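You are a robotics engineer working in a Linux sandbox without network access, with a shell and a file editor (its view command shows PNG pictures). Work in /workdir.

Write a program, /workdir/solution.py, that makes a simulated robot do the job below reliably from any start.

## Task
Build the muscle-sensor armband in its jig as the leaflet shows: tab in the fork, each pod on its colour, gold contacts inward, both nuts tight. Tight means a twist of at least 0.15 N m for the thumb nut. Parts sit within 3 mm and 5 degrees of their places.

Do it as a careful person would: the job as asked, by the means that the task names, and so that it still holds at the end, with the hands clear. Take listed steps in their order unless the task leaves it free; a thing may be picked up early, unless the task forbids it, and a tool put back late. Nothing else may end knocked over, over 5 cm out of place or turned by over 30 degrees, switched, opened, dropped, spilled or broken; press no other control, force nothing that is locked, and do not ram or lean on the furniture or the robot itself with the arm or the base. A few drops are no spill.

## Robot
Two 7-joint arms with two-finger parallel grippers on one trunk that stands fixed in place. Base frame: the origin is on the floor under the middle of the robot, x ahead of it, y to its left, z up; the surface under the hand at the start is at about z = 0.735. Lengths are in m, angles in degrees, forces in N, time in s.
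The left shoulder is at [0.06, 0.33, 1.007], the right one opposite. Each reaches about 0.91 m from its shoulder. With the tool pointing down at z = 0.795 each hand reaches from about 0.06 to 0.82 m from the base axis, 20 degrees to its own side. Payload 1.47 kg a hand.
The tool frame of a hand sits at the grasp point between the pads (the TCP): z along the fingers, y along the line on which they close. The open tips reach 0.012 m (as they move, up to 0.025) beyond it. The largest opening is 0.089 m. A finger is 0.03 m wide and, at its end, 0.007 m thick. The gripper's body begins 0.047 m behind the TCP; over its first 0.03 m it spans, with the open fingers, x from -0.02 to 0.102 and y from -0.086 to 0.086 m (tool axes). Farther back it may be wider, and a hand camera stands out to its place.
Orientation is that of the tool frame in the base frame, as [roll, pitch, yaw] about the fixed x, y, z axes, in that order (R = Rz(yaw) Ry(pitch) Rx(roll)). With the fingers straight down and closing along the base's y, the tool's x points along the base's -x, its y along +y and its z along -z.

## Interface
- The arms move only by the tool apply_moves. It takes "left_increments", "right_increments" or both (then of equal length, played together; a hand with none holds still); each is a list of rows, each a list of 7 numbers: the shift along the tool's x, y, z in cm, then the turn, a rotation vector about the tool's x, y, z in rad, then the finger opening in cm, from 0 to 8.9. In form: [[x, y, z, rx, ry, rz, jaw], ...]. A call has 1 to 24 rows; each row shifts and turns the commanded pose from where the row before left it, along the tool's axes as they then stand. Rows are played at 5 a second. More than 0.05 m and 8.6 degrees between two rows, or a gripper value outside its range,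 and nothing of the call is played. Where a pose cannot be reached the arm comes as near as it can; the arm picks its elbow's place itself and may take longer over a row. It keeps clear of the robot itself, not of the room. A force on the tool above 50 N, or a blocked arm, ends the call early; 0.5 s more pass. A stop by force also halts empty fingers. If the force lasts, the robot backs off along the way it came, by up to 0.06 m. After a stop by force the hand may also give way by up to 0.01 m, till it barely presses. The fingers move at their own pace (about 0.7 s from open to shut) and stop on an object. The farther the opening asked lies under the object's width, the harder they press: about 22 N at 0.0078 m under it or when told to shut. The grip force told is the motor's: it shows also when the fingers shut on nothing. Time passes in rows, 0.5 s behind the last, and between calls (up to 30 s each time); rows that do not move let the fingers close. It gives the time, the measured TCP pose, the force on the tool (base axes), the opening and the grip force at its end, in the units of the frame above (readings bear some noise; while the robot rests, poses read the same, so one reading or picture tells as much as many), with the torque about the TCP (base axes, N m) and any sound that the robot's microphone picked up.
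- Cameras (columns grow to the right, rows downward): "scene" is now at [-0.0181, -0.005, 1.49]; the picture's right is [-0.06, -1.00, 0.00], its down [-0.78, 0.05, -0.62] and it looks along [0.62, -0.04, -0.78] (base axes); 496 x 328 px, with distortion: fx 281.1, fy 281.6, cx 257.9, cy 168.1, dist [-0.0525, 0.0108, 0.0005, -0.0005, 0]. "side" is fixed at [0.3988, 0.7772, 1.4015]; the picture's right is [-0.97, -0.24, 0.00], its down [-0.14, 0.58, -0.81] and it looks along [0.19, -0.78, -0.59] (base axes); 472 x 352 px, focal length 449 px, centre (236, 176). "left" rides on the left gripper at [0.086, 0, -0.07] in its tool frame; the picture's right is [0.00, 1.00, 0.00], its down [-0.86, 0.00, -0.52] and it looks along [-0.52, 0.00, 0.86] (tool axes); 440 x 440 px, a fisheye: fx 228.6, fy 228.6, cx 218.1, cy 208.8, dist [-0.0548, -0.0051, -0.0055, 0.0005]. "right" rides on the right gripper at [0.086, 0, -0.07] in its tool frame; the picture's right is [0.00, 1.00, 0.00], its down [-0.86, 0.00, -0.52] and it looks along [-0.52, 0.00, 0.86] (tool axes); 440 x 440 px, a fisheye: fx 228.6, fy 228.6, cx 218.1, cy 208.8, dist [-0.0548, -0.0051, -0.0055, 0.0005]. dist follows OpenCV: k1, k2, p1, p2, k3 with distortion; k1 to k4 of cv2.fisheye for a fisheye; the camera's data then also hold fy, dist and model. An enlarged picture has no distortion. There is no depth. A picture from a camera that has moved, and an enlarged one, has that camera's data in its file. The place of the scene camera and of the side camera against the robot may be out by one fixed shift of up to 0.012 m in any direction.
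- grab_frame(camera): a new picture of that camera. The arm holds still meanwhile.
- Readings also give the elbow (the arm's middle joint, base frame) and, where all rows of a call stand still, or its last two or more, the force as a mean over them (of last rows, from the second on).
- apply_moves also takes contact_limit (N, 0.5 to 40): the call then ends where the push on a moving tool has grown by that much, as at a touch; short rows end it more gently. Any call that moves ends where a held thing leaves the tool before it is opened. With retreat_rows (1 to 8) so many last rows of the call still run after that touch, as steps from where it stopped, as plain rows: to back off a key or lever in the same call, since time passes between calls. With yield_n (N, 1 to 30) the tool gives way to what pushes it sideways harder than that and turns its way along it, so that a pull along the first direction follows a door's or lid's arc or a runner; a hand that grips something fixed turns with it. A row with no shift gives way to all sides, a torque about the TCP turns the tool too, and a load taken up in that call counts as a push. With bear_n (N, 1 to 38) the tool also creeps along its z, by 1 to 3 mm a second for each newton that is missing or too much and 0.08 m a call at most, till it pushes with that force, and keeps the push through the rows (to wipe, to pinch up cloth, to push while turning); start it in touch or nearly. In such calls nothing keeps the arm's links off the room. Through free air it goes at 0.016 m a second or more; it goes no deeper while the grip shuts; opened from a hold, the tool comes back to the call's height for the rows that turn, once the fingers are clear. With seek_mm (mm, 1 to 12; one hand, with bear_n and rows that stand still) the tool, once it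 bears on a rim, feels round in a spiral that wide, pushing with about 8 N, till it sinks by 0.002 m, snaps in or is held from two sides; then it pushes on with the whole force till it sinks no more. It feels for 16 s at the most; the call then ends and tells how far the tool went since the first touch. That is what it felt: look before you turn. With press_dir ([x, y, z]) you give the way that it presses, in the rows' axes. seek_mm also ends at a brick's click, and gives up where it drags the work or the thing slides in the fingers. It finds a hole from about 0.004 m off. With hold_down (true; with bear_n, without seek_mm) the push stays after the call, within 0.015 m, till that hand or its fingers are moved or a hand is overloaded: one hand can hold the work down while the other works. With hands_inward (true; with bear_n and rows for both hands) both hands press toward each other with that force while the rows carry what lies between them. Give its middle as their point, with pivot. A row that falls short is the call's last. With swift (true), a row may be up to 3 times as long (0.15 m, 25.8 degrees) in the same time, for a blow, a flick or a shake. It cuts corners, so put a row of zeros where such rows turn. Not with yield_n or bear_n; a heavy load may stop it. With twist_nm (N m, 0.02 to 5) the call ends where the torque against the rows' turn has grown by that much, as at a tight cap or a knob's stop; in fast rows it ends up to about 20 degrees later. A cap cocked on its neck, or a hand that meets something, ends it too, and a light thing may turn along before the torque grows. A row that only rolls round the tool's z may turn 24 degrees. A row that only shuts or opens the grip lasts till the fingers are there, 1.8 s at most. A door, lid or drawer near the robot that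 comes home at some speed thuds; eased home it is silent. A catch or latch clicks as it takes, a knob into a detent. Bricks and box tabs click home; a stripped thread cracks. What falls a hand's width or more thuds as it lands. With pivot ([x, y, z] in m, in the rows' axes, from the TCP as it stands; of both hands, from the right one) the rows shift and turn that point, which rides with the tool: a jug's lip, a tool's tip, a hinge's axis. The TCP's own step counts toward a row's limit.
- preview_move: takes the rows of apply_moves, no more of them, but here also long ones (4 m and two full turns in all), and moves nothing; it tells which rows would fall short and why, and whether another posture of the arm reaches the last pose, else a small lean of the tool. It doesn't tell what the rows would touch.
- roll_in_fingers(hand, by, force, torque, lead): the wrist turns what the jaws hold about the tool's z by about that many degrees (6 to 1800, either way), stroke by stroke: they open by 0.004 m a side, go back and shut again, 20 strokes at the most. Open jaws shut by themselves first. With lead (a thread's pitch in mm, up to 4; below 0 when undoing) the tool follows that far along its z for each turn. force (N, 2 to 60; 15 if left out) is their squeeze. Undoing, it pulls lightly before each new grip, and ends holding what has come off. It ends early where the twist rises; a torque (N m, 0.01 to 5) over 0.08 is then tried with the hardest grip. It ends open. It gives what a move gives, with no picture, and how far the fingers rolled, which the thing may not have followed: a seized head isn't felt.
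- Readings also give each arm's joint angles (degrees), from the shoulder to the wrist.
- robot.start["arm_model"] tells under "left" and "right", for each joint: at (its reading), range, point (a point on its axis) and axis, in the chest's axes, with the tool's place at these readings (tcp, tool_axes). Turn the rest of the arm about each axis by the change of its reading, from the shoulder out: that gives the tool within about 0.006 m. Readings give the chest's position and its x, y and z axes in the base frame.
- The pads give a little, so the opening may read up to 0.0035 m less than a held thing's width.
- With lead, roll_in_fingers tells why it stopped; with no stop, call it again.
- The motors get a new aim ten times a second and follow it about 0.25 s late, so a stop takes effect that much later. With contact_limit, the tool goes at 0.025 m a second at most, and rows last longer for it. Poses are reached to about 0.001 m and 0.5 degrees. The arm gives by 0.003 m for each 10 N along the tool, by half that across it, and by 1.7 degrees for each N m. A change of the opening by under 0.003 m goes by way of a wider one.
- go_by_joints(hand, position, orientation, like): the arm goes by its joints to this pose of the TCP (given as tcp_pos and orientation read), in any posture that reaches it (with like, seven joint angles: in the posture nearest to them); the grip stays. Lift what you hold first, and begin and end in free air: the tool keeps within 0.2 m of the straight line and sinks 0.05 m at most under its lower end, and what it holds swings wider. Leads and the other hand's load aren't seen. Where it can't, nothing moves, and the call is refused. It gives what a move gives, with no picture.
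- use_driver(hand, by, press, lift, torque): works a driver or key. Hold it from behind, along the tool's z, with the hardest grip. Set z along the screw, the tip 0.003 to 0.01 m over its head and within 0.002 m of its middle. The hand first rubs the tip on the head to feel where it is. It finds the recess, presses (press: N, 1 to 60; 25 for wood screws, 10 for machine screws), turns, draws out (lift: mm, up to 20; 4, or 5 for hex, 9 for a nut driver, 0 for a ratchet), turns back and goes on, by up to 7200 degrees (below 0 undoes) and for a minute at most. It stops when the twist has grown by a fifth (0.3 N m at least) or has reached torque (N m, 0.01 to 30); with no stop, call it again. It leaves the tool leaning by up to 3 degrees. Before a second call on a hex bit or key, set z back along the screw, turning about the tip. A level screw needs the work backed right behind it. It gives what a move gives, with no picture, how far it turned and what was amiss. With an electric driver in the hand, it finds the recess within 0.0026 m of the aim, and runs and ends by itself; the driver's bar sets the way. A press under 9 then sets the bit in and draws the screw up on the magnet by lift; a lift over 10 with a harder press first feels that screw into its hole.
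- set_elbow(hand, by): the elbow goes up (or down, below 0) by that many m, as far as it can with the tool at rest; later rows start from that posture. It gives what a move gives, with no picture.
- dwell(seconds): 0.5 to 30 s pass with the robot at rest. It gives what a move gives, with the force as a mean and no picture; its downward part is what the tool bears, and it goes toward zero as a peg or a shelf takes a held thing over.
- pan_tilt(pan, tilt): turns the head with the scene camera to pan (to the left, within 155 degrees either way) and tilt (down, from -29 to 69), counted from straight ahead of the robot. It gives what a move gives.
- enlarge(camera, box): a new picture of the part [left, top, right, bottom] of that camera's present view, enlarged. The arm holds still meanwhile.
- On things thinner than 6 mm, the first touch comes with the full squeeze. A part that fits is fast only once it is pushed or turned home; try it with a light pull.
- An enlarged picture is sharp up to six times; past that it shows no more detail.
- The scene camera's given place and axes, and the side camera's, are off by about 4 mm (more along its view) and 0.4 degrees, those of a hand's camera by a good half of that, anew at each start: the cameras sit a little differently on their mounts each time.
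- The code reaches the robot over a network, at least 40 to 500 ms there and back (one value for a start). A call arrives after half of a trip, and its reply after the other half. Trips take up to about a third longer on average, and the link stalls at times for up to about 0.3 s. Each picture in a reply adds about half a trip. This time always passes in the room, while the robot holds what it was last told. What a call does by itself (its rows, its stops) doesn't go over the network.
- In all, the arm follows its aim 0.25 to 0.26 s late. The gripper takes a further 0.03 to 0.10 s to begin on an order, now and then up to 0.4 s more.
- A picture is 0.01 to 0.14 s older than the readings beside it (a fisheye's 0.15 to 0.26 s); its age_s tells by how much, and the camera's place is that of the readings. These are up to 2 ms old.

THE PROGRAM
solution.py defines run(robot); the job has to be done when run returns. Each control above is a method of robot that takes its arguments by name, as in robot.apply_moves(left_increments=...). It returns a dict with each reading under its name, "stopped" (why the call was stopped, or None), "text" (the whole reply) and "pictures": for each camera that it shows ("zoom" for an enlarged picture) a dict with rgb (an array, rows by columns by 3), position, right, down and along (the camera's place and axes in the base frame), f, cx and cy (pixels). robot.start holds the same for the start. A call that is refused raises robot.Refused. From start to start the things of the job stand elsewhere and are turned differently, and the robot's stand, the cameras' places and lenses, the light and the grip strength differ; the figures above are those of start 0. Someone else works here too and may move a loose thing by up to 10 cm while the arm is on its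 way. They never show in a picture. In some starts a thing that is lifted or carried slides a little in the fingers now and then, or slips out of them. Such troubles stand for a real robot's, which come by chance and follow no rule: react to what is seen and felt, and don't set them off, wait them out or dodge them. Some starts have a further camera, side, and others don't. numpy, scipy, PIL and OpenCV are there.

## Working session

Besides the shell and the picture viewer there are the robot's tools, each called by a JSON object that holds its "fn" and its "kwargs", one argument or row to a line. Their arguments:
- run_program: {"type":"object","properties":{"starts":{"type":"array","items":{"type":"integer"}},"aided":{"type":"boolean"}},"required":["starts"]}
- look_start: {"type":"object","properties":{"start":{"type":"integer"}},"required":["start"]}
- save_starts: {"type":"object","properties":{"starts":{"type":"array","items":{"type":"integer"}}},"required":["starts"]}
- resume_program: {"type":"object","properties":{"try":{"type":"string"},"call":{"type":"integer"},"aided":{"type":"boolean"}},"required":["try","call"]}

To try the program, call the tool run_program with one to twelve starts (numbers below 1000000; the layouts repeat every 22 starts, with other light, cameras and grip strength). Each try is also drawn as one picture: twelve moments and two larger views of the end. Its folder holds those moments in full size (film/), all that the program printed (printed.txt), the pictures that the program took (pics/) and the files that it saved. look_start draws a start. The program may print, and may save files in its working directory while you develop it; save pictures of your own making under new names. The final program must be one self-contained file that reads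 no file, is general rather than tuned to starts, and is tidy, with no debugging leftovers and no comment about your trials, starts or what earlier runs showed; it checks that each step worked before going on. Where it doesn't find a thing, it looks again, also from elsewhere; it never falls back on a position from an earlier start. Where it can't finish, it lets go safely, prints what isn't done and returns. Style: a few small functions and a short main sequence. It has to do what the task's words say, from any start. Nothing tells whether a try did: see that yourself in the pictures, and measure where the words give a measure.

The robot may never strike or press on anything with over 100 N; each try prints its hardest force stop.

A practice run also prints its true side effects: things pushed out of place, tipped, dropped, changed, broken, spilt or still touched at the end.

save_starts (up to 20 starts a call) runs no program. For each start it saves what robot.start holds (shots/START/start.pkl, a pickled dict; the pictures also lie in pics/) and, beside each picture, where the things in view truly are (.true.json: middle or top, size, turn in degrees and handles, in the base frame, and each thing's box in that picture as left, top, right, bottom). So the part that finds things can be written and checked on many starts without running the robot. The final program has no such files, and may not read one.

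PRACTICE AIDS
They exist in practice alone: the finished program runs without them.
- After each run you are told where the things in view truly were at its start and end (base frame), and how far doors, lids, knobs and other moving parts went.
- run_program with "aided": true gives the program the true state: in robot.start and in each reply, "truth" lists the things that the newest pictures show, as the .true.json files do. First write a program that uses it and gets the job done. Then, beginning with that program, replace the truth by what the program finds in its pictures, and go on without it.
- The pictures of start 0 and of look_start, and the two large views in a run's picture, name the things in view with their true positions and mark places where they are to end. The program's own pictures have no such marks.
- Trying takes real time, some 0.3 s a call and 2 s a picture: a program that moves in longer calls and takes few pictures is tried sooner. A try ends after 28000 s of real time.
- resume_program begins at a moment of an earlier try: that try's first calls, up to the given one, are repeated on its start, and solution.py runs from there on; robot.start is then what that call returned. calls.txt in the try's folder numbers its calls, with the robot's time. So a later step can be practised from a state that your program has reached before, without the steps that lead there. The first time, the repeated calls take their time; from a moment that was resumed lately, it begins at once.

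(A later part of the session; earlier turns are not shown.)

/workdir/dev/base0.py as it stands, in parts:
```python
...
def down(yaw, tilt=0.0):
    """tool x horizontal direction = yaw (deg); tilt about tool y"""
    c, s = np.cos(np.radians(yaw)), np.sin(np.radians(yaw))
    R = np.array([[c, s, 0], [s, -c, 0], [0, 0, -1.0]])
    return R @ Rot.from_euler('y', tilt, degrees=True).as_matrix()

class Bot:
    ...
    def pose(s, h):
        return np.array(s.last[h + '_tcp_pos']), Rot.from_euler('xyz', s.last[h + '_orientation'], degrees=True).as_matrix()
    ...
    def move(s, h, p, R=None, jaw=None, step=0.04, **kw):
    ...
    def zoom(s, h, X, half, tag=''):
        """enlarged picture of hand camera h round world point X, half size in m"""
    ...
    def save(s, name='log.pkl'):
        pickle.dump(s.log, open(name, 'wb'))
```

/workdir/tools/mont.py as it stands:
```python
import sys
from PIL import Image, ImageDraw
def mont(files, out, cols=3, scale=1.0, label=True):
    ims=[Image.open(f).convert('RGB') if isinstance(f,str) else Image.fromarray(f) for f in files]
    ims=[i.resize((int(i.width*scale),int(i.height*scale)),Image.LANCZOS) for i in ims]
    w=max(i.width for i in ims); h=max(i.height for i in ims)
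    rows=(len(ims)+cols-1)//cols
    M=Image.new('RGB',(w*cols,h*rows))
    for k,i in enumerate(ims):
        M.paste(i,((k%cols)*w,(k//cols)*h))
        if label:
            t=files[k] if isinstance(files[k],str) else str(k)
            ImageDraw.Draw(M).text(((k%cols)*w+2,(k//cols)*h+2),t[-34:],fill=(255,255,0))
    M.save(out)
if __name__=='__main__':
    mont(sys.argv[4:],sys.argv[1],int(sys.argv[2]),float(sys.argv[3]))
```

{"fn": "run_program", "kwargs": {
  "starts": [0]
}}

```text
start 0: the program ran to its end; ended at 12 s after 11 calls; force stops 0; side effects: none; picture: runs/003_start0/film.png
truly, at the start (base frame, m): pod ring middle [0.562, 0.164, 0.768], turned 164.0 degrees; top ring middle [0.479, -0.154, 0.74], turned -2.0 degrees; sensor pod middle [0.829, 0.368, 0.762], turned 0.0 degrees; sensor pod middle [0.586, -0.197, 0.762], turned -79.0 degrees; sensor pod middle [0.725, 0.031, 0.77], turned -23.0 degrees; sensor pod middle [0.697, 0.247, 0.762], turned 6.0 degrees; sensor pod middle [0.482, 0.004, 0.762], turned 127.0 degrees; sensor pod middle [0.605, -0.01, 0.77], turned 122.0 degrees; sensor pod middle [0.679, 0.351, 0.762], turned 114.0 degrees; sensor pod middle [0.533, -0.028, 0.762], turned -73.0 degrees; thumb nut middle [0.668, -0.151, 0.742], turned -87.0 degrees; thumb nut middle [0.517, -0.354, 0.742], turned 28.0 degrees; leaflet middle [0.879, 0.022, 0.868], turned -88.0 degrees
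truly, at the end (base frame, m): pod ring middle [0.562, 0.164, 0.768], turned 164.0 degrees; top ring middle [0.479, -0.154, 0.74], turned -2.0 degrees; sensor pod middle [0.829, 0.368, 0.762], turned 0.0 degrees; sensor pod middle [0.586, -0.197, 0.762], turned -79.0 degrees; sensor pod middle [0.725, 0.031, 0.77], turned -23.0 degrees; sensor pod middle [0.697, 0.247, 0.762], turned 6.0 degrees; sensor pod middle [0.482, 0.004, 0.762], turned 127.0 degrees; sensor pod middle [0.605, -0.01, 0.77], turned 122.0 degrees; sensor pod middle [0.679, 0.351, 0.762], turned 114.0 degrees; sensor pod middle [0.533, -0.028, 0.762], turned -73.0 degrees; thumb nut middle [0.668, -0.151, 0.742], turned -87.0 degrees; thumb nut middle [0.517, -0.354, 0.742], turned 28.0 degrees; leaflet middle [0.879, 0.022, 0.868], turned -88.0 degrees; power bank middle [0.935, 0.35, 0.743], turned -82.0 degrees
 8.562e-01, -3.000e-04,  5.166e-01]), 'along': array([ 0.5166,  0.001 , -0.8562]), 'f': 834.9, 'cx': 970.9, 'cy': 187.0, 'age_s': 0.207} (440, 440, 3) real 1.3
taken dict_keys(['stopped', 'text', 'taken', 'pictures'])
move left 1 err mm [ 0.3  0.  -0.6] deg [0. 0. 0.] F [-0.2, -0.1, -0.3] gap 0.0887 0.1 q [31.8, 21.1, -15.6, 107.0, 7.0, 52.8, -167.0] None [] t 6.4 real 1.6
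move left 4 err mm [ 0.4  1.  -0.2] deg [-0.05 -0.09 -0.2 ] F [-0.1, 1.2, -0.3] gap 0.0887 0.0 q [-24.5, 28.7, 48.2, 106.2, -25.4, 56.4, -175.5] None [] t 8.1 real 2.0
move left 8 err mm [ 0.  -0.3 -0.4] deg [0.12 0.19 0.3 ] F [0.4, -0.6, -0.5] gap 0.0887 0.0 q [-15.1, 25.0, 37.1, 106.3, -18.2, 54.9, -119.6] None [] t 10.5 real 2.1
time_s: 10.5
left_tcp_pos: [0.58, 0.1637, 0.8696]
left_orientation: [179.8, -0.1, -149.7]
left_force: [0.4, -0.6, -0.5]
left_torque: [-0.01, -0.02, 0.01]
left_finger_gap: 0.0887
left_grasp_force: 0.0
left_joint angles: [-15.1, 25.0, 37.1, 106.3, -18.2, 54.9, -119.6]
left_elbow: [0.2242, 0.3435, 1.2569]
right_tcp_pos: [0.5769, -0.247, 0.9863]
right_orientation: [-180.0, 0.0, -180.0]
right_force: [0.2, -0.5, -0.7]
right_torque: [-0.01, 0.02, 0.01]
right_finger_gap: 0.0887
right_grasp_force: 0.1
right_joint angles: [-56.9, 39.3, 86.5, 99.6, -39.9, 80.4, -143.5]
right_elbow: [0.2051, -0.4593, 1.2312]
left joints allow a turn about the tool's z of: [80.0, -310.0]
chest position: [-0.0001, 0.0001, 1.0071]
chest axes: [[1.0, 0.0, 0.0], [0.0, 1.0, 0.0], [0.0, 0.0, 1.0]]
head pan, tilt: [-3.4, 51.4]
{'stopped': None, 'text': 'left hand would fall short: row 1 (row 1: joint 7 at its end (1 is at the shoulder); short by 0.0 m and 85.0 degrees; another posture of the arm reaches the last pose)', 'left hand would fall short': 'row 1 (row 1: joint 7 at its end (1 is at the shoulder); short by 0.0 m and 85.0 degrees; another posture of the arm reaches the last pose)', 'pictures': {}}
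{'stopped': None, 'text': 'every row is in reach', 'every row is in reach': '', 'pictures': {}}
{'stopped': None, 'text': 'left hand would fall short: row 1 (row 1: the arm is stretched; short by 0.077 m and 0.0 degrees; no clear posture reaches the last pose from here; it does with the tool turned by [-8.0, -29.0, 0.0] degrees about the base axes)', 'left hand would fall short': 'row 1 (row 1: the arm is stretched; short by 0.077 m and 0.0 degrees; no clear posture reaches the last pose from here; it does with the tool turned by [-8.0, -29.0, 0.0] degrees about the base axes)', 'pictures': {}}
```

```bash
cd /workdir; R=$(ls -d runs/* | tail -1); ls $R $R/pics; cat $R/printed.txt; cat $R/calls.txt | cut -c1-200
```

```text
runs/003_start0:
calls.txt
film
film.png
log.pkl
pics
printed.txt
solution.py

runs/003_start0/pics:
000_left.json
000_left.png
000_right.json
000_right.png
000_scene.json
000_scene.png
000_side.json
000_side.png
002_zoom.json
002_zoom.png
003_zoom.json
003_zoom.png
004_zoom.json
004_zoom.png
005_left.json
005_left.png
{'position': array([0.3542, 0.1435, 1.0738]), 'right': array([-2.e-04,  1.e+00,  7.e-04]), 'down': array([ 8.562e-01, -2.000e-04,  5.165e-01]), 'along': array([ 5.165e-01,  8.000e-04, -8.562e-01]), 'f': 228.6, 'cx': 218.1, 'cy': 208.8, 'fy': 228.6, 'dist': array([-0.0548, -0.0051, -0.0055,  0.0005]), 'model': 'fisheye', 'age_s': 0.193}
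move left 5 err mm [-0.6 -1.   0.8] deg [0. 0. 0.] F [-0.2, -0.1, -0.6] gap 0.0887 0.1 q [32.0, 20.9, -15.7, 107.1, 6.9, 52.9, -166.9] None [] t 2.5 real 2.1
time_s: 2.5
left_tcp_pos: [0.5794, 0.163, 0.8708]
left_orientation: [180.0, 0.0, -180.0]
left_force: [-0.2, -0.1, -0.6]
left_torque: [-0.02, -0.01, 0.01]
left_finger_gap: 0.0887
left_grasp_force: 0.1
left_joint angles: [32.0, 20.9, -15.7, 107.1, 6.9, 52.9, -166.9]
left_elbow: [0.1939, 0.2603, 1.2665]
right_tcp_pos: [0.577, -0.2466, 0.9863]
right_orientation: [-180.0, 0.0, -180.0]
right_force: [0.1, -1.0, -0.2]
right_torque: [0.0, 0.0, 0.01]
right_finger_gap: 0.0887
right_grasp_force: 0.1
right_joint angles: [-56.8, 39.3, 86.5, 99.6, -39.9, 80.4, -143.5]
right_elbow: [0.2051, -0.4593, 1.2312]
left joints allow a turn about the tool's z of: [10.0, -360.0]
chest position: [-0.0001, 0.0001, 1.0071]
chest axes: [[1.0, 0.0, 0.0], [0.0, 1.0, 0.0], [0.0, 0.0, 1.0]]
head pan, tilt: [-3.4, 51.4]
dict_keys(['stopped', 'text', 'time_s', 'left_tcp_pos', 'left_orientation', 'left_force', 'left_torque', 'left_finger_gap', 'left_grasp_force', 'left_joint angles', 'left_elbow', 'right_tcp_pos', 'right_orientation', 'right_force', 'right_torque', 'right_finger_gap', 'right_grasp_force', 'right_joint angles', 'right_elbow', "left joints allow a turn about the tool's z of", 'chest position', 'chest axes', 'head pan, tilt', 'pictures'])
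zoom ring [117, 62, 320, 265] 1.60 times; it has an f, cx and cy of its own {'position': array([0.4938, 0.1624, 0.9415]), 'right': array([-4.e-04,  1.e+00,  9.e-04]), 'down': array([ 8.562e-01, -2.000e-04,  5.167e-01]), 'along': array([ 0.5167,  0.001 , -0.8562]), 'f': 365.9, 'cx': 218.7, 'cy': 328.9, 'age_s': 0.189} (440, 440, 3) real 1.5
zoom green [258, 247, 315, 304] 6.08 times; it has an f, cx and cy of its own {'position': array([0.4937, 0.1623, 0.9415]), 'right': array([-3.e-04,  1.e+00,  1.e-03]), 'down': array([ 8.562e-01, -3.000e-04,  5.166e-01]), 'along': array([ 0.5166,  0.001 , -0.8562]), 'f': 1388.9, 'cx': -248.1, 'cy': -237.1, 'age_s': 0.202} (440, 440, 3) real 1.3
zoom purple [32, 185, 91, 245] 3.65 times; it has an f, cx and cy of its own {'position': array([0.4937, 0.1623, 0.9414]), 'right': array([-3.e-04,  1.e+00,  1.e-03]), 'down': array([ 8.562e-01, -3.000e-04,  5.166e-01]), 'along': array([ 0.5166,  0.001 , -0.8562]), 'f': 834.9, 'cx': 970.9, 'cy': 187.0, 'age_s': 0.207} (440, 440, 3) real 1.3
taken dict_keys(['stopped', 'text', 'taken', 'pictures'])
move left 1 err mm [ 0.3  0.  -0.6] deg [0. 0. 0.] F [-0.2, -0.1, -0.3] gap 0.0887 0.1 q [31.8, 21.1, -15.6, 107.0, 7.0, 52.8, -167.0] None [] t 6.4 real 1.6
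move left 4 err mm [ 0.4  1.  -0.2] deg [-0.05 -0.09 -0.2 ] F [-0.1, 1.2, -0.3] gap 0.0887 0.0 q [-24.5, 28.7, 48.2, 106.2, -25.4, 56.4, -175.5] None [] t 8.1 real 2.0
move left 8 err mm [ 0.  -0.3 -0.4] deg [0.12 0.19 0.3 ] F [0.4, -0.6, -0.5] gap 0.0887 0.0 q [-15.1, 25.0, 37.1, 106.3, -18.2, 54.9, -119.6] None [] t 10.5 real 2.1
time_s: 10.5
left_tcp_pos: [0.58, 0.1637, 0.8696]
left_orientation: [179.8, -0.1, -149.7]
left_force: [0.4, -0.6, -0.5]
left_torque: [-0.01, -0.02, 0.01]
left_finger_gap: 0.0887
left_grasp_force: 0.0
left_joint angles: [-15.1, 25.0, 37.1, 106.3, -18.2, 54.9, -119.6]
left_elbow: [0.2242, 0.3435, 1.2569]
right_tcp_pos: [0.5769, -0.247, 0.9863]
right_orientation: [-180.0, 0.0, -180.0]
right_force: [0.2, -0.5, -0.7]
right_torque: [-0.01, 0.02, 0.01]
right_finger_gap: 0.0887
right_grasp_force: 0.1
right_joint angles: [-56.9, 39.3, 86.5, 99.6, -39.9, 80.4, -143.5]
right_elbow: [0.2051, -0.4593, 1.2312]
left joints allow a turn about the tool's z of: [80.0, -310.0]
chest position: [-0.0001, 0.0001, 1.0071]
chest axes: [[1.0, 0.0, 0.0], [0.0, 1.0, 0.0], [0.0, 0.0, 1.0]]
head pan, tilt: [-3.4, 51.4]
{'stopped': None, 'text': 'left hand would fall short: row 1 (row 1: joint 7 at its end (1 is at the shoulder); short by 0.0 m and 85.0 degrees; another posture of the arm reaches the last pose)', 'left hand would fall short': 'row 1 (row 1: joint 7 at its end (1 is at the shoulder); short by 0.0 m and 85.0 degrees; another posture of the arm reaches the last pose)', 'pictures': {}}
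{'stopped': None, 'text': 'every row is in reach', 'every row is in reach': '', 'pictures': {}}
{'stopped': None, 'text': 'left hand would fall short: row 1 (row 1: the arm is stretched; short by 0.077 m and 0.0 degrees; no clear posture reaches the last pose from here; it does with the tool turned by [-8.0, -29.0, 0.0] degrees about the base axes)', 'left hand would fall short': 'row 1 (row 1: the arm is stretched; short by 0.077 m and 0.0 degrees; no clear posture reaches the last pose from here; it does with the tool turned by [-8.0, -29.0, 0.0] degrees about the base axes)', 'pictures': {}}
1 2.5 s apply_moves
2 2.8 s enlarge
3 3.2 s enlarge
4 3.7 s enlarge
5 4.2 s grab_frame
6 6.4 s apply_moves
7 8.1 s apply_moves
8 10.5 s apply_moves
9 10.8 s preview_move
10 11.2 s preview_move
11 11.4 s preview_move
```

```bash
cd /workdir; P=runs/003_start0/pics; python3 tools/mont.py v/a.png 2 1.6 $P/002_zoom.png $P/003_zoom.png $P/004_zoom.png $P/005_left.png
```

```text
(no output)
```

View /workdir/v/a.png

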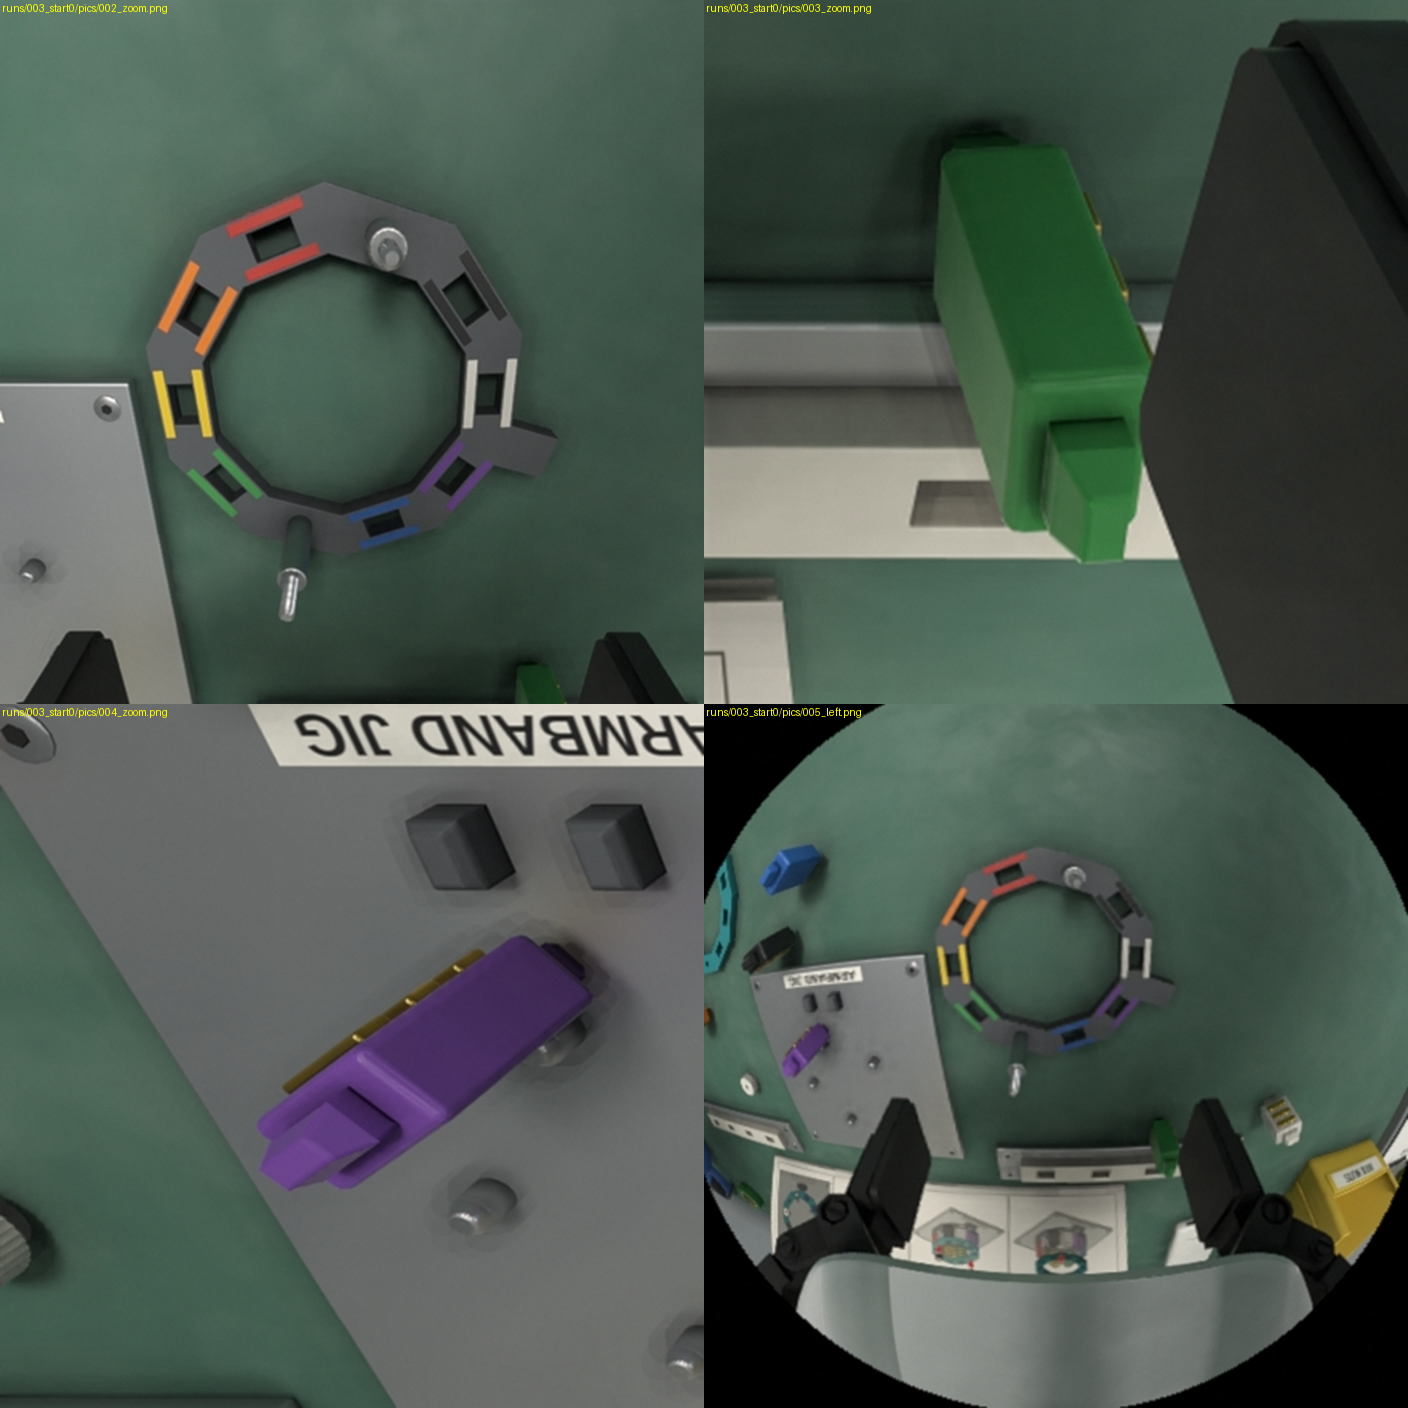

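```bash
cd /workdir; cat >> dev/base0.py <<'EOF'
    def joints(s, h, p, R, like=None):
        t = time.time()
        kw = dict(like=like) if like is not None else {}
        try:
            s.last = s.r.go_by_joints(hand=h, position=[float(x) for x in p], orientation=[float(x) for x in Rot.from_matrix(R).as_euler('xyz', degrees=True)], **kw)
        except s.r.Refused as e:
            print('REFUSED', e); return False
        q, Q = s.pose(h)
        print('joints', h, 'err mm', np.round((q - p) * 1000, 1), 'deg', np.round(Rot.from_matrix(Q @ R.T).as_rotvec(degrees=True), 2), 'q', s.last[h + '_joint angles'], s.last['stopped'], 't %.1f' % s.last['time_s'], 'real %.1f' % (time.time() - t))
        return True
    def view(s, h, X, yaw, dist=0.2, tilt=0.0, off=0.0):
        R = down(yaw, tilt)
        a = np.radians(31.1 + off)
        d = R @ [-np.sin(a), 0, np.cos(a)]
        C = np.array(X) - d * dist
        return C - R @ [0.086, 0, -0.07], R
EOF
cat dev/base0.py > solution.py; cat >> solution.py <<'EOF'
def run(robot):
    b = Bot(robot)
    b.move('right', [0.35,-0.40,1.0], down(180))
    jig=[0.652,-0.005,0.745]; ring=[0.562,0.164,0.745]
    h='left'
    for yaw in (180,225,270,315,360,405,450):
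        p,R=b.view(h,jig,yaw,0.24,tilt=0 , off=-12)
        b.move(h,p,R); b.move(h,p,R)
        b.zoom(h,jig,0.075,f'jig{yaw}')
        b.zoom(h,[0.605,-0.01,0.77],0.035,f'purple{yaw}')
    for yaw in (450,360,270,180):
        p,R=b.view(h,ring,yaw,0.24,tilt=0 , off=-12)
        b.move(h,p,R); b.move(h,p,R)
        b.zoom(h,ring,0.07,f'ring{yaw}')
    p,R=b.view(h,ring,180,0.22,tilt=31)
    b.move(h,p,R); b.move(h,p,R)
    b.zoom(h,ring,0.07,f'ringtop')
    p,R=b.view(h,ring,180,0.24,tilt=-10,off=10)
    print(p)
    b.move(h,p,R); b.move(h,p,R)
    b.zoom(h,ring,0.07,f'ringlow')
    b.zoom(h,[0.562+0.05,0.164-0.014,0.775],0.035,f'stud')
    b.zoom(h,[0.562-0.05,0.164+0.014,0.775],0.035,f'stud2')
    b.move(h,[0.45,0.3,0.95],down(180))
    h='right'
    top=[0.479,-0.154,0.745]
    for yaw in (180,270,360):
        p,R=b.view(h,top,yaw,0.24,tilt=0 , off=-12)
        b.move(h,p,R); b.move(h,p,R)
        b.zoom(h,top,0.07,f'top{yaw}')
    nut=[0.517, -0.354, 0.742]
    for yaw,tilt,off,d in ((300,0,0,0.15),(180,31,0,0.16),(180,-15,20,0.22)):
        p,R=b.view(h,nut,yaw,d,tilt=tilt , off=off)
        print(p)
        b.move(h,p+[0,0,0.05],R); b.move(h,p,R)
        b.zoom(h,nut,0.02,f'nut{yaw}')
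    b.move(h,[0.586,-0.197,0.88],down(281), jaw=4.0)
    b.move(h,[0.586,-0.197,0.82],down(281))
    b.zoom(h,[0.586,-0.197,0.762],0.035,'orange')
    b.move(h,[0.586,-0.197,0.79],down(281))
    b.zoom(h,[0.586,-0.197,0.77],0.04,'orange open')
    b.move(h,[0.586,-0.197,0.79],down(281),jaw=0.8)
    b.zoom(h,[0.586,-0.197,0.77],0.04,'orange shut')
    b.move(h,[0.586,-0.197,0.90],down(281))
    b.zoom(h,[0.586,-0.197,0.88],0.04,'orange up')
    b.move(h,[0.50,-0.1,0.92],down(270))
    b.zoom(h,[0.50,-0.1,0.90],0.04,'orange up')
    h='left'
    X=np.array([0.50,-0.1,0.90])
    p,R=b.view(h,X,180,0.2,tilt=-45,off=-10)
    R=Rot.from_euler('z',-80,degrees=True).as_matrix()@R; p=X+Rot.from_euler('z',-80,degrees=True).as_matrix()@(p-X)
    print(p)
    if b.joints(h,p,R):
        b.zoom(h,X,0.04,'held side')
        robot.grab_frame(camera='left')
        b.move('right',[0.50,-0.1,0.92],down(360))
        b.zoom(h,X,0.04,'held side2')
        b.move('right',[0.50,-0.1,0.92],down(180))
        b.zoom(h,X,0.04,'held side3')
    b.save()
EOF
```

```text
(no output)
```

{"fn": "run_program", "kwargs": {
  "starts": [0],
  "aided": true
}}

```text
start 0: the program ran to its end; ended at 103 s after 86 calls; force stops 0; side effects: none; picture: runs/004_start0/film.png
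truly, at the start (base frame, m): pod ring middle [0.562, 0.164, 0.768], turned 164.0 degrees; top ring middle [0.479, -0.154, 0.74], turned -2.0 degrees; sensor pod middle [0.829, 0.368, 0.762], turned 0.0 degrees; sensor pod middle [0.586, -0.197, 0.762], turned -79.0 degrees; sensor pod middle [0.725, 0.031, 0.77], turned -23.0 degrees; sensor pod middle [0.697, 0.247, 0.762], turned 6.0 degrees; sensor pod middle [0.482, 0.004, 0.762], turned 127.0 degrees; sensor pod middle [0.605, -0.01, 0.77], turned 122.0 degrees; sensor pod middle [0.679, 0.351, 0.762], turned 114.0 degrees; sensor pod middle [0.533, -0.028, 0.762], turned -73.0 degrees; thumb nut middle [0.668, -0.151, 0.742], turned -87.0 degrees; thumb nut middle [0.517, -0.354, 0.742], turned 28.0 degrees; leaflet middle [0.879, 0.022, 0.868], turned -88.0 degrees
truly, at the end (base frame, m): pod ring middle [0.562, 0.164, 0.768], turned 164.0 degrees; top ring middle [0.479, -0.154, 0.74], turned -2.0 degrees; sensor pod middle [0.829, 0.368, 0.762], turned 0.0 degrees; sensor pod middle [0.586, -0.197, 0.762], turned -79.0 degrees; sensor pod middle [0.725, 0.031, 0.77], turned -23.0 degrees; sensor pod middle [0.697, 0.247, 0.762], turned 6.0 degrees; sensor pod middle [0.482, 0.004, 0.762], turned 127.0 degrees; sensor pod middle [0.605, -0.01, 0.77], turned 122.0 degrees; sensor pod middle [0.679, 0.351, 0.762], turned 114.0 degrees; sensor pod middle [0.533, -0.028, 0.762], turned -73.0 degrees; thumb nut middle [0.668, -0.151, 0.742], turned -87.0 degrees; thumb nut middle [0.517, -0.354, 0.742], turned 28.0 degrees; leaflet middle [0.879, 0.022, 0.868], turned -88.0 degrees
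7.15] F [0.8, 0.9, -0.6] gap 0.0075 0.1 q [-71.7, 95.9, 102.6, 131.3, -90.6, 97.2, -175.2] None [] t 89.8 real 0.9
zoom orange up [140, 343, 231, 434] 0.86 times; it has an f, cx and cy of its own {'position': array([ 0.4472, -0.3408,  0.8957]), 'right': array([-0.8027,  0.5926, -0.0664]), 'down': array([0.4376, 0.661 , 0.6096]), 'along': array([ 0.4052,  0.4603, -0.7899]), 'f': 195.7, 'cx': 419.4, 'cy': 20.2, 'age_s': 0.234} (440, 440, 3) real 1.3
move right 5 err mm [   4.2 -158.5  -80.9] deg [  4.82  -5.34 -34.95] F [-0.4, -0.3, -0.5] gap 0.0075 0.1 q [-70.9, 90.9, 101.3, 130.6, -87.4, 93.4, -175.3] None [] t 91.3 real 1.0
zoom orange up [276, 361, 353, 438] 1.06 times; it has an f, cx and cy of its own {'position': array([ 0.4482, -0.3327,  0.8998]), 'right': array([-0.8154,  0.5757, -0.061 ]), 'down': array([0.4286, 0.6712, 0.6049]), 'along': array([ 0.3892,  0.467 , -0.794 ]), 'f': 241.4, 'cx': -77.8, 'cy': -77.8, 'age_s': 0.237} (440, 440, 3) real 2.0
[ 0.48740319 -0.02855994  0.99234203]
joints left err mm [-0.4  0.2  0.2] deg [ 0.22 -0.11 -0.16] q [37.9, 0.3, -5.9, 124.4, 59.0, 37.7, 88.8] None t 97.7 real 4.7
zoom held side [172, 123, 264, 214] 4.44 times; it has an f, cx and cy of its own {'position': array([0.4684, 0.0799, 0.9821]), 'right': array([0.9855, 0.1699, 0.0033]), 'down': array([ 0.0383, -0.2412,  0.9698]), 'along': array([ 0.1657, -0.9555, -0.2442]), 'f': 1014.4, 'cx': 220.4, 'cy': 413.2, 'age_s': 0.217} (440, 440, 3) real 1.8
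move right 16 err mm [   3.9 -159.   -80.9] deg [   8.69   -0.45 -124.8 ] F [0.0, 0.4, -1.2] gap 0.0075 0.2 q [-71.1, 90.9, 101.4, 130.7, -87.3, 93.4, -175.3] None [] t 99.6 real 1.1
zoom held side2 [172, 123, 263, 215] 4.46 times; it has an f, cx and cy of its own {'position': array([0.4684, 0.08  , 0.9821]), 'right': array([0.9855, 0.1698, 0.0035]), 'down': array([ 0.0381, -0.2412,  0.9698]), 'along': array([ 0.1656, -0.9555, -0.2442]), 'f': 1018.6, 'cx': 222.9, 'cy': 411.9, 'age_s': 0.213} (440, 440, 3) real 1.4
move right 7 err mm [ 3.2  1.1 -1. ] deg [-0.4  0.1 -0.2] F [-0.5, -0.5, 0.0] gap 0.0075 0.0 q [-38.9, 76.0, 104.4, 108.4, -72.0, 99.2, -107.2] None [] t 102.3 real 2.0
zoom held side3 [172, 123, 263, 215] 4.46 times; it has an f, cx and cy of its own {'position': array([0.4686, 0.0799, 0.982 ]), 'right': array([0.9855, 0.17  , 0.0035]), 'down': array([ 0.0381, -0.2412,  0.9697]), 'along': array([ 0.1658, -0.9554, -0.2443]), 'f': 1018.6, 'cx': 222.9, 'cy': 411.9, 'age_s': 0.2} (440, 440, 3) real 1.4
```

```bash
cd /workdir; R=$(ls -d runs/* | tail -1); echo $R; grep -v '^zoom' $R/printed.txt | cut -c1-220
```

```text
runs/004_start0
move right 7 err mm [-0.8  1.  -1.3] deg [ 0.  -0.3  0.1] F [-0.1, -0.9, -0.1] gap 0.0887 0.1 q [-120.7, 64.8, 132.3, 139.6, -42.2, 93.8, -149.5] None [] t 2.1 real 1.8
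move left 8 err mm [1.9 0.  0.2] deg [0. 0. 0.] F [-0.6, -0.2, -0.1] gap 0.0887 0.0 q [33.2, 51.4, -8.5, 51.7, 6.8, 77.3, -153.5] None [] t 5.3 real 2.3
move left 1 err mm [ 0.  -0.4 -0.8] deg [0. 0. 0.] F [0.4, 0.2, 0.5] gap 0.0887 0.1 q [33.4, 51.0, -8.5, 52.6, 6.8, 76.8, -153.5] None [] t 7.0 real 1.8
move left 6 err mm [-1.8 -0.5 -0.1] deg [-0.14  0.14  0.3 ] F [0.5, 0.0, -0.6] gap 0.0887 0.0 q [38.1, 49.6, -17.6, 56.2, 13.9, 75.9, -111.7] None [] t 10.0 real 1.5
move left 1 err mm [ 1.2  1.3 -0.2] deg [ 0.42 -0.   -0.3 ] F [0.7, 0.3, 0.7] gap 0.0887 0.0 q [37.8, 50.5, -17.6, 54.6, 13.5, 76.8, -112.1] None [] t 11.0 real 0.7
move left 6 err mm [-0.7 -0.5  0.4] deg [-0.1  0.  -0.1] F [-0.5, 0.1, 0.4] gap 0.0887 0.0 q [41.7, 48.8, -23.4, 59.0, 18.1, 75.4, -69.1] None [] t 13.9 real 1.7
move left 1 err mm [0.1 0.4 0.4] deg [-0.1  0.  -0.2] F [0.2, 0.1, 0.7] gap 0.0887 0.1 q [41.5, 48.8, -23.4, 58.8, 18.1, 75.4, -69.3] None [] t 14.9 real 0.7
move left 6 err mm [-0.9 -1.5 -0.2] deg [-0.28 -0.14  0.4 ] F [0.1, -0.7, 0.0] gap 0.0887 0.0 q [47.1, 49.5, -32.3, 60.8, 25.0, 75.6, -26.3] None [] t 17.9 real 1.8
move left 1 err mm [-0.2 -0.5 -0.5] deg [ 0.28 -0.14 -0.2 ] F [-0.8, 0.2, 0.5] gap 0.0887 0.1 q [47.0, 49.8, -32.3, 60.3, 24.6, 76.0, -26.7] None [] t 18.9 real 1.2
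move left 6 err mm [1.4 1.2 0.7] deg [-0.1 -0.1  0.1] F [-0.8, -0.4, -0.4] gap 0.0887 0.0 q [49.5, 51.4, -37.5, 59.5, 29.3, 77.3, 17.0] None [] t 21.8 real 1.6
move left 1 err mm [-0.3  0.5 -0.7] deg [-0.1 -0.1 -0.1] F [0.2, 0.7, 0.0] gap 0.0887 0.1 q [49.8, 51.2, -37.5, 60.1, 29.2, 77.0, 16.9] None [] t 22.8 real 0.8
move left 6 err mm [-0.2 -0.2 -0.3] deg [0.07 0.21 0.2 ] F [0.1, -0.9, -0.5] gap 0.0887 0.1 q [51.6, 55.2, -44.3, 55.9, 35.6, 80.7, 60.9] None [] t 25.7 real 1.6
move left 1 err mm [-0.4 -0.4 -0.3] deg [-0.    0.28 -0.  ] F [0.4, -0.3, -0.6] gap 0.0887 0.1 q [51.6, 55.1, -44.2, 56.0, 35.5, 80.6, 60.7] None [] t 26.7 real 0.8
move left 6 err mm [ 0.4 -0.7  1.5] deg [-0.  -0.1  0. ] F [0.6, -0.2, -0.5] gap 0.0887 0.0 q [52.6, 59.0, -51.2, 52.2, 42.2, 83.7, 104.4] None [] t 29.6 real 1.5
move left 1 err mm [0.4 0.8 0.3] deg [-0.  -0.1 -0.1] F [0.4, -0.6, 0.6] gap 0.0887 0.1 q [52.8, 58.8, -51.2, 52.9, 42.1, 83.4, 104.0] None [] t 30.7 real 1.3
move left 5 err mm [1.3 0.9 0.9] deg [ 0.   0.  -0.1] F [-0.6, -0.4, -0.7] gap 0.0887 0.0 q [75.7, 32.4, -66.8, 106.6, 33.3, 63.6, 86.2] None [] t 34.1 real 2.1
move left 1 err mm [-0.6 -0.7 -0.7] deg [-0.  -0.1 -0.1] F [-0.4, -0.2, 0.7] gap 0.0887 0.0 q [76.2, 32.2, -66.9, 107.2, 33.3, 63.2, 86.4] None [] t 35.3 real 1.0
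move left 12 err mm [-1.3  0.1 -0.2] deg [ 0.2 -0.  -0.1] F [-0.4, 0.0, -0.7] gap 0.0887 0.1 q [66.0, 20.7, -52.2, 110.8, 19.1, 57.7, 5.1] None [] t 39.7 real 2.9
move left 1 err mm [ 1.  -0.6  0.1] deg [-0.2 -0.   0.3] F [1.4, -0.6, 0.0] gap 0.0887 0.0 q [65.5, 21.1, -51.9, 110.3, 19.8, 57.9, 5.0] None [] t 40.7 real 0.9
move left 12 err mm [-1.   0.1  0.8] deg [ 0.2 -0.  -0.3] F [-0.1, -0.9, 1.2] gap 0.0887 0.0 q [51.1, 17.4, -36.6, 109.8, 12.1, 56.7, -81.2] None [] t 44.5 real 2.3
move left 1 err mm [ 0.6  0.1 -1.1] deg [-0.3 -0.   0.4] F [-0.8, -0.5, 0.6] gap 0.0887 0.0 q [50.7, 17.8, -36.5, 109.7, 12.9, 56.5, -81.3] None [] t 45.5 real 0.7
move left 12 err mm [-0.8  0.5  1.1] deg [ 0.   0.2 -0.2] F [-0.5, 0.2, 0.1] gap 0.0887 0.1 q [39.2, 17.3, -23.3, 107.3, 8.1, 57.2, -167.8] None [] t 49.2 real 2.5
move left 1 err mm [ 0.7 -0.2 -0.5] deg [ 0.1  0.3 -0. ] F [-0.4, 0.2, -0.6] gap 0.0887 0.1 q [39.1, 17.8, -23.3, 106.9, 8.3, 57.2, -167.7] None [] t 50.2 real 1.4
move left 4 err mm [-0.4  0.3 -1.7] deg [ 0.17 -0.2   0.1 ] F [0.9, -0.2, -1.1] gap 0.0887 0.1 q [22.4, 55.8, -18.0, 51.7, 19.5, 104.8, -172.1] None [] t 52.6 real 1.9
move left 1 err mm [-0.5 -0.1  1.1] deg [ 0.09 -0.3   0.15] F [-0.5, 0.1, 0.0] gap 0.0887 0.0 q [22.3, 55.7, -18.0, 51.5, 19.5, 105.1, -172.0] None [] t 53.6 real 0.8
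[0.47207048 0.164      0.84170833]
move left 6 err mm [ 0.3  1.3 -0.2] deg [-0.2   0.2   0.17] F [-0.7, -0.6, 0.8] gap 0.0887 0.2 q [47.2, 1.8, -24.5, 141.0, -6.1, 28.4, -151.9] None [] t 56.1 real 1.9
move left 1 err mm [-0.2 -0.5  0.5] deg [-0.2  -0.2  -0.44] F [0.3, 0.0, -0.5] gap 0.0887 0.1 q [47.3, 1.6, -24.3, 141.3, -6.6, 28.0, -151.8] None [] t 57.2 real 1.4
move left 5 err mm [-1.4 -0.6  0.3] deg [-0.1  0.1 -0.1] F [-0.2, -0.4, -0.1] gap 0.0887 0.0 q [41.7, -17.4, -34.7, 134.4, -11.1, 60.6, -166.4] None [] t 60.5 real 1.4
move right 8 err mm [1.3 0.  1.5] deg [-0.2  0.2  0. ] F [0.4, 0.1, -0.9] gap 0.0887 0.1 q [-57.3, 30.5, 87.6, 122.2, -35.2, 61.8, -131.5] None [] t 62.9 real 1.7
move right 1 err mm [0.1 0.2 0.2] deg [ 0. -0.  0.] F [0.2, -0.3, -0.2] gap 0.0887 0.0 q [-57.9, 30.5, 87.9, 122.8, -35.4, 61.1, -131.4] None [] t 63.9 real 1.1
move right 12 err mm [-0.8 -2.9 -1. ] deg [  0.43   0.13 -19.3 ] F [-0.2, 0.4, -0.2] gap 0.0887 0.1 q [-36.5, 109.9, 124.3, 118.9, -92.9, 128.5, -175.4] None [] t 67.3 real 2.4
move right 3 err mm [-1.  -2.8 -0.7] deg [  0.2   -0.03 -19.3 ] F [-0.2, 0.1, 0.9] gap 0.0887 0.0 q [-36.5, 109.7, 124.2, 118.9, -92.8, 128.6, -175.3] None [] t 68.3 real 0.7
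move right 14 err mm [ 6.5  4.7 -0.7] deg [   0.19    0.14 -109.3 ] F [0.3, 0.0, -0.4] gap 0.0887 0.1 q [-36.5, 109.7, 124.2, 118.9, -92.8, 128.5, -175.3] None [] t 69.8 real 1.0
move right 14 err mm [ 6.5  4.7 -0.7] deg [   0.19    0.14 -109.3 ] F [1.1, 0.1, -0.8] gap 0.0887 0.1 q [-36.5, 109.7, 124.2, 118.9, -92.8, 128.5, -175.3] None [] t 70.8 real 0.9
[ 0.51274    -0.34662146  0.80044006]
move right 7 err mm [-34.7 197.3  50.7] deg [ 2.10e-01  2.00e-02 -4.93e+01] F [0.3, -1.2, -0.8] gap 0.0887 0.1 q [-36.5, 109.7, 124.2, 118.9, -92.8, 128.5, -175.3] None [] t 72.3 real 1.1
move right 7 err mm [-34.7 197.3 100.7] deg [ 2.10e-01  2.00e-02 -4.93e+01] F [1.4, -0.4, 0.9] gap 0.0887 0.1 q [-36.5, 109.7, 124.2, 118.9, -92.8, 128.5, -175.3] None [] t 73.3 real 0.9
[ 0.55438447 -0.354       0.79770477]
move right 10 err mm [-1.   0.2  1.7] deg [-0.17 -0.1  -0.1 ] F [-0.2, -0.7, -0.4] gap 0.0887 0.1 q [-44.2, 94.5, 109.1, 76.0, -79.2, 133.0, -139.8] None [] t 76.6 real 2.2
move right 2 err mm [ 1.1  2.3 -0.6] deg [ 0.34  0.2  -0.01] F [0.6, 0.5, -0.9] gap 0.0887 0.1 q [-45.1, 98.8, 105.9, 77.3, -82.9, 129.3, -141.6] None [] t 77.8 real 1.1
[ 0.41705108 -0.354       0.78577478]
move right 6 err mm [ 0.3 -0.4 -0.4] deg [-0.29 -0.3   0.32] F [-0.2, 0.7, -1.0] gap 0.0887 0.1 q [-104.0, 97.6, 102.3, 155.7, -94.0, 92.5, -130.1] None [] t 80.3 real 1.7
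move right 2 err mm [-0.3 -0.1  0.1] deg [ 0.29  0.3  -0.12] F [0.4, 0.2, 0.7] gap 0.0887 0.0 q [-106.3, 98.7, 91.3, 156.6, -103.4, 88.7, -130.5] None [] t 81.5 real 1.5
move right 13 err mm [-80.7 -70.9 -44.2] deg [  5.66  -5.35 -47.05] F [-0.1, 0.2, 0.4] gap 0.0397 0.2 q [-71.7, 95.9, 102.6, 131.2, -90.6, 97.2, -175.3] None [] t 84.4 real 2.3
move right 6 err mm [-80.8 -70.9  15.9] deg [  5.66  -5.36 -47.15] F [-1.1, -0.3, -0.1] gap 0.0397 0.1 q [-71.7, 95.9, 102.6, 131.3, -90.6, 97.2, -175.2] None [] t 85.4 real 0.9
move right 6 err mm [-80.8 -70.9  45.9] deg [  5.66  -5.36 -47.15] F [0.2, -0.3, 0.2] gap 0.0397 0.1 q [-71.7, 95.9, 102.6, 131.3, -90.6, 97.2, -175.2] None [] t 86.8 real 0.9
move right 6 err mm [-80.8 -70.9  45.9] deg [  5.66  -5.36 -47.15] F [-0.6, -0.6, -0.1] gap 0.0075 0.0 q [-71.7, 95.9, 102.6, 131.3, -90.6, 97.2, -175.2] None [] t 88.4 real 0.9
move right 6 err mm [-80.8 -70.9 -64.1] deg [  5.66  -5.36 -47.15] F [0.8, 0.9, -0.6] gap 0.0075 0.1 q [-71.7, 95.9, 102.6, 131.3, -90.6, 97.2, -175.2] None [] t 89.8 real 0.9
move right 5 err mm [   4.2 -158.5  -80.9] deg [  4.82  -5.34 -34.95] F [-0.4, -0.3, -0.5] gap 0.0075 0.1 q [-70.9, 90.9, 101.3, 130.6, -87.4, 93.4, -175.3] None [] t 91.3 real 1.0
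[ 0.48740319 -0.02855994  0.99234203]
joints left err mm [-0.4  0.2  0.2] deg [ 0.22 -0.11 -0.16] q [37.9, 0.3, -5.9, 124.4, 59.0, 37.7, 88.8] None t 97.7 real 4.7
move right 16 err mm [   3.9 -159.   -80.9] deg [   8.69   -0.45 -124.8 ] F [0.0, 0.4, -1.2] gap 0.0075 0.2 q [-71.1, 90.9, 101.4, 130.7, -87.3, 93.4, -175.3] None [] t 99.6 real 1.1
move right 7 err mm [ 3.2  1.1 -1. ] deg [-0.4  0.1 -0.2] F [-0.5, -0.5, 0.0] gap 0.0075 0.0 q [-38.9, 76.0, 104.4, 108.4, -72.0, 99.2, -107.2] None [] t 102.3 real 2.0
```

```bash
cd /workdir; cat > tools/showlog.py <<'EOF'
import pickle,sys,numpy as np,cv2
sys.path.insert(0,'/workdir/tools')
from mont import mont
L=pickle.load(open(sys.argv[1],'rb'))
pat=sys.argv[2].split(',')
ims=[]
for i,e in enumerate(L):
    if any(e['tag'].startswith(p) for p in pat):
        im=e['pic']['rgb'].copy(); cv2.putText(im,f"{i} {e['tag']}",(5,430),0,0.5,(255,255,0)); ims.append(im)
mont(ims,'/workdir/v/a.png',int(sys.argv[3]),float(sys.argv[4]),label=False)
EOF
python3 tools/showlog.py runs/004_start0/log.pkl jig,purple 4 1.1; cp v/a.png v/b.png; python3 tools/showlog.py runs/004_start0/log.pkl ring,stud,top180,nut180 4 1.1
```

```text
(no output)
```

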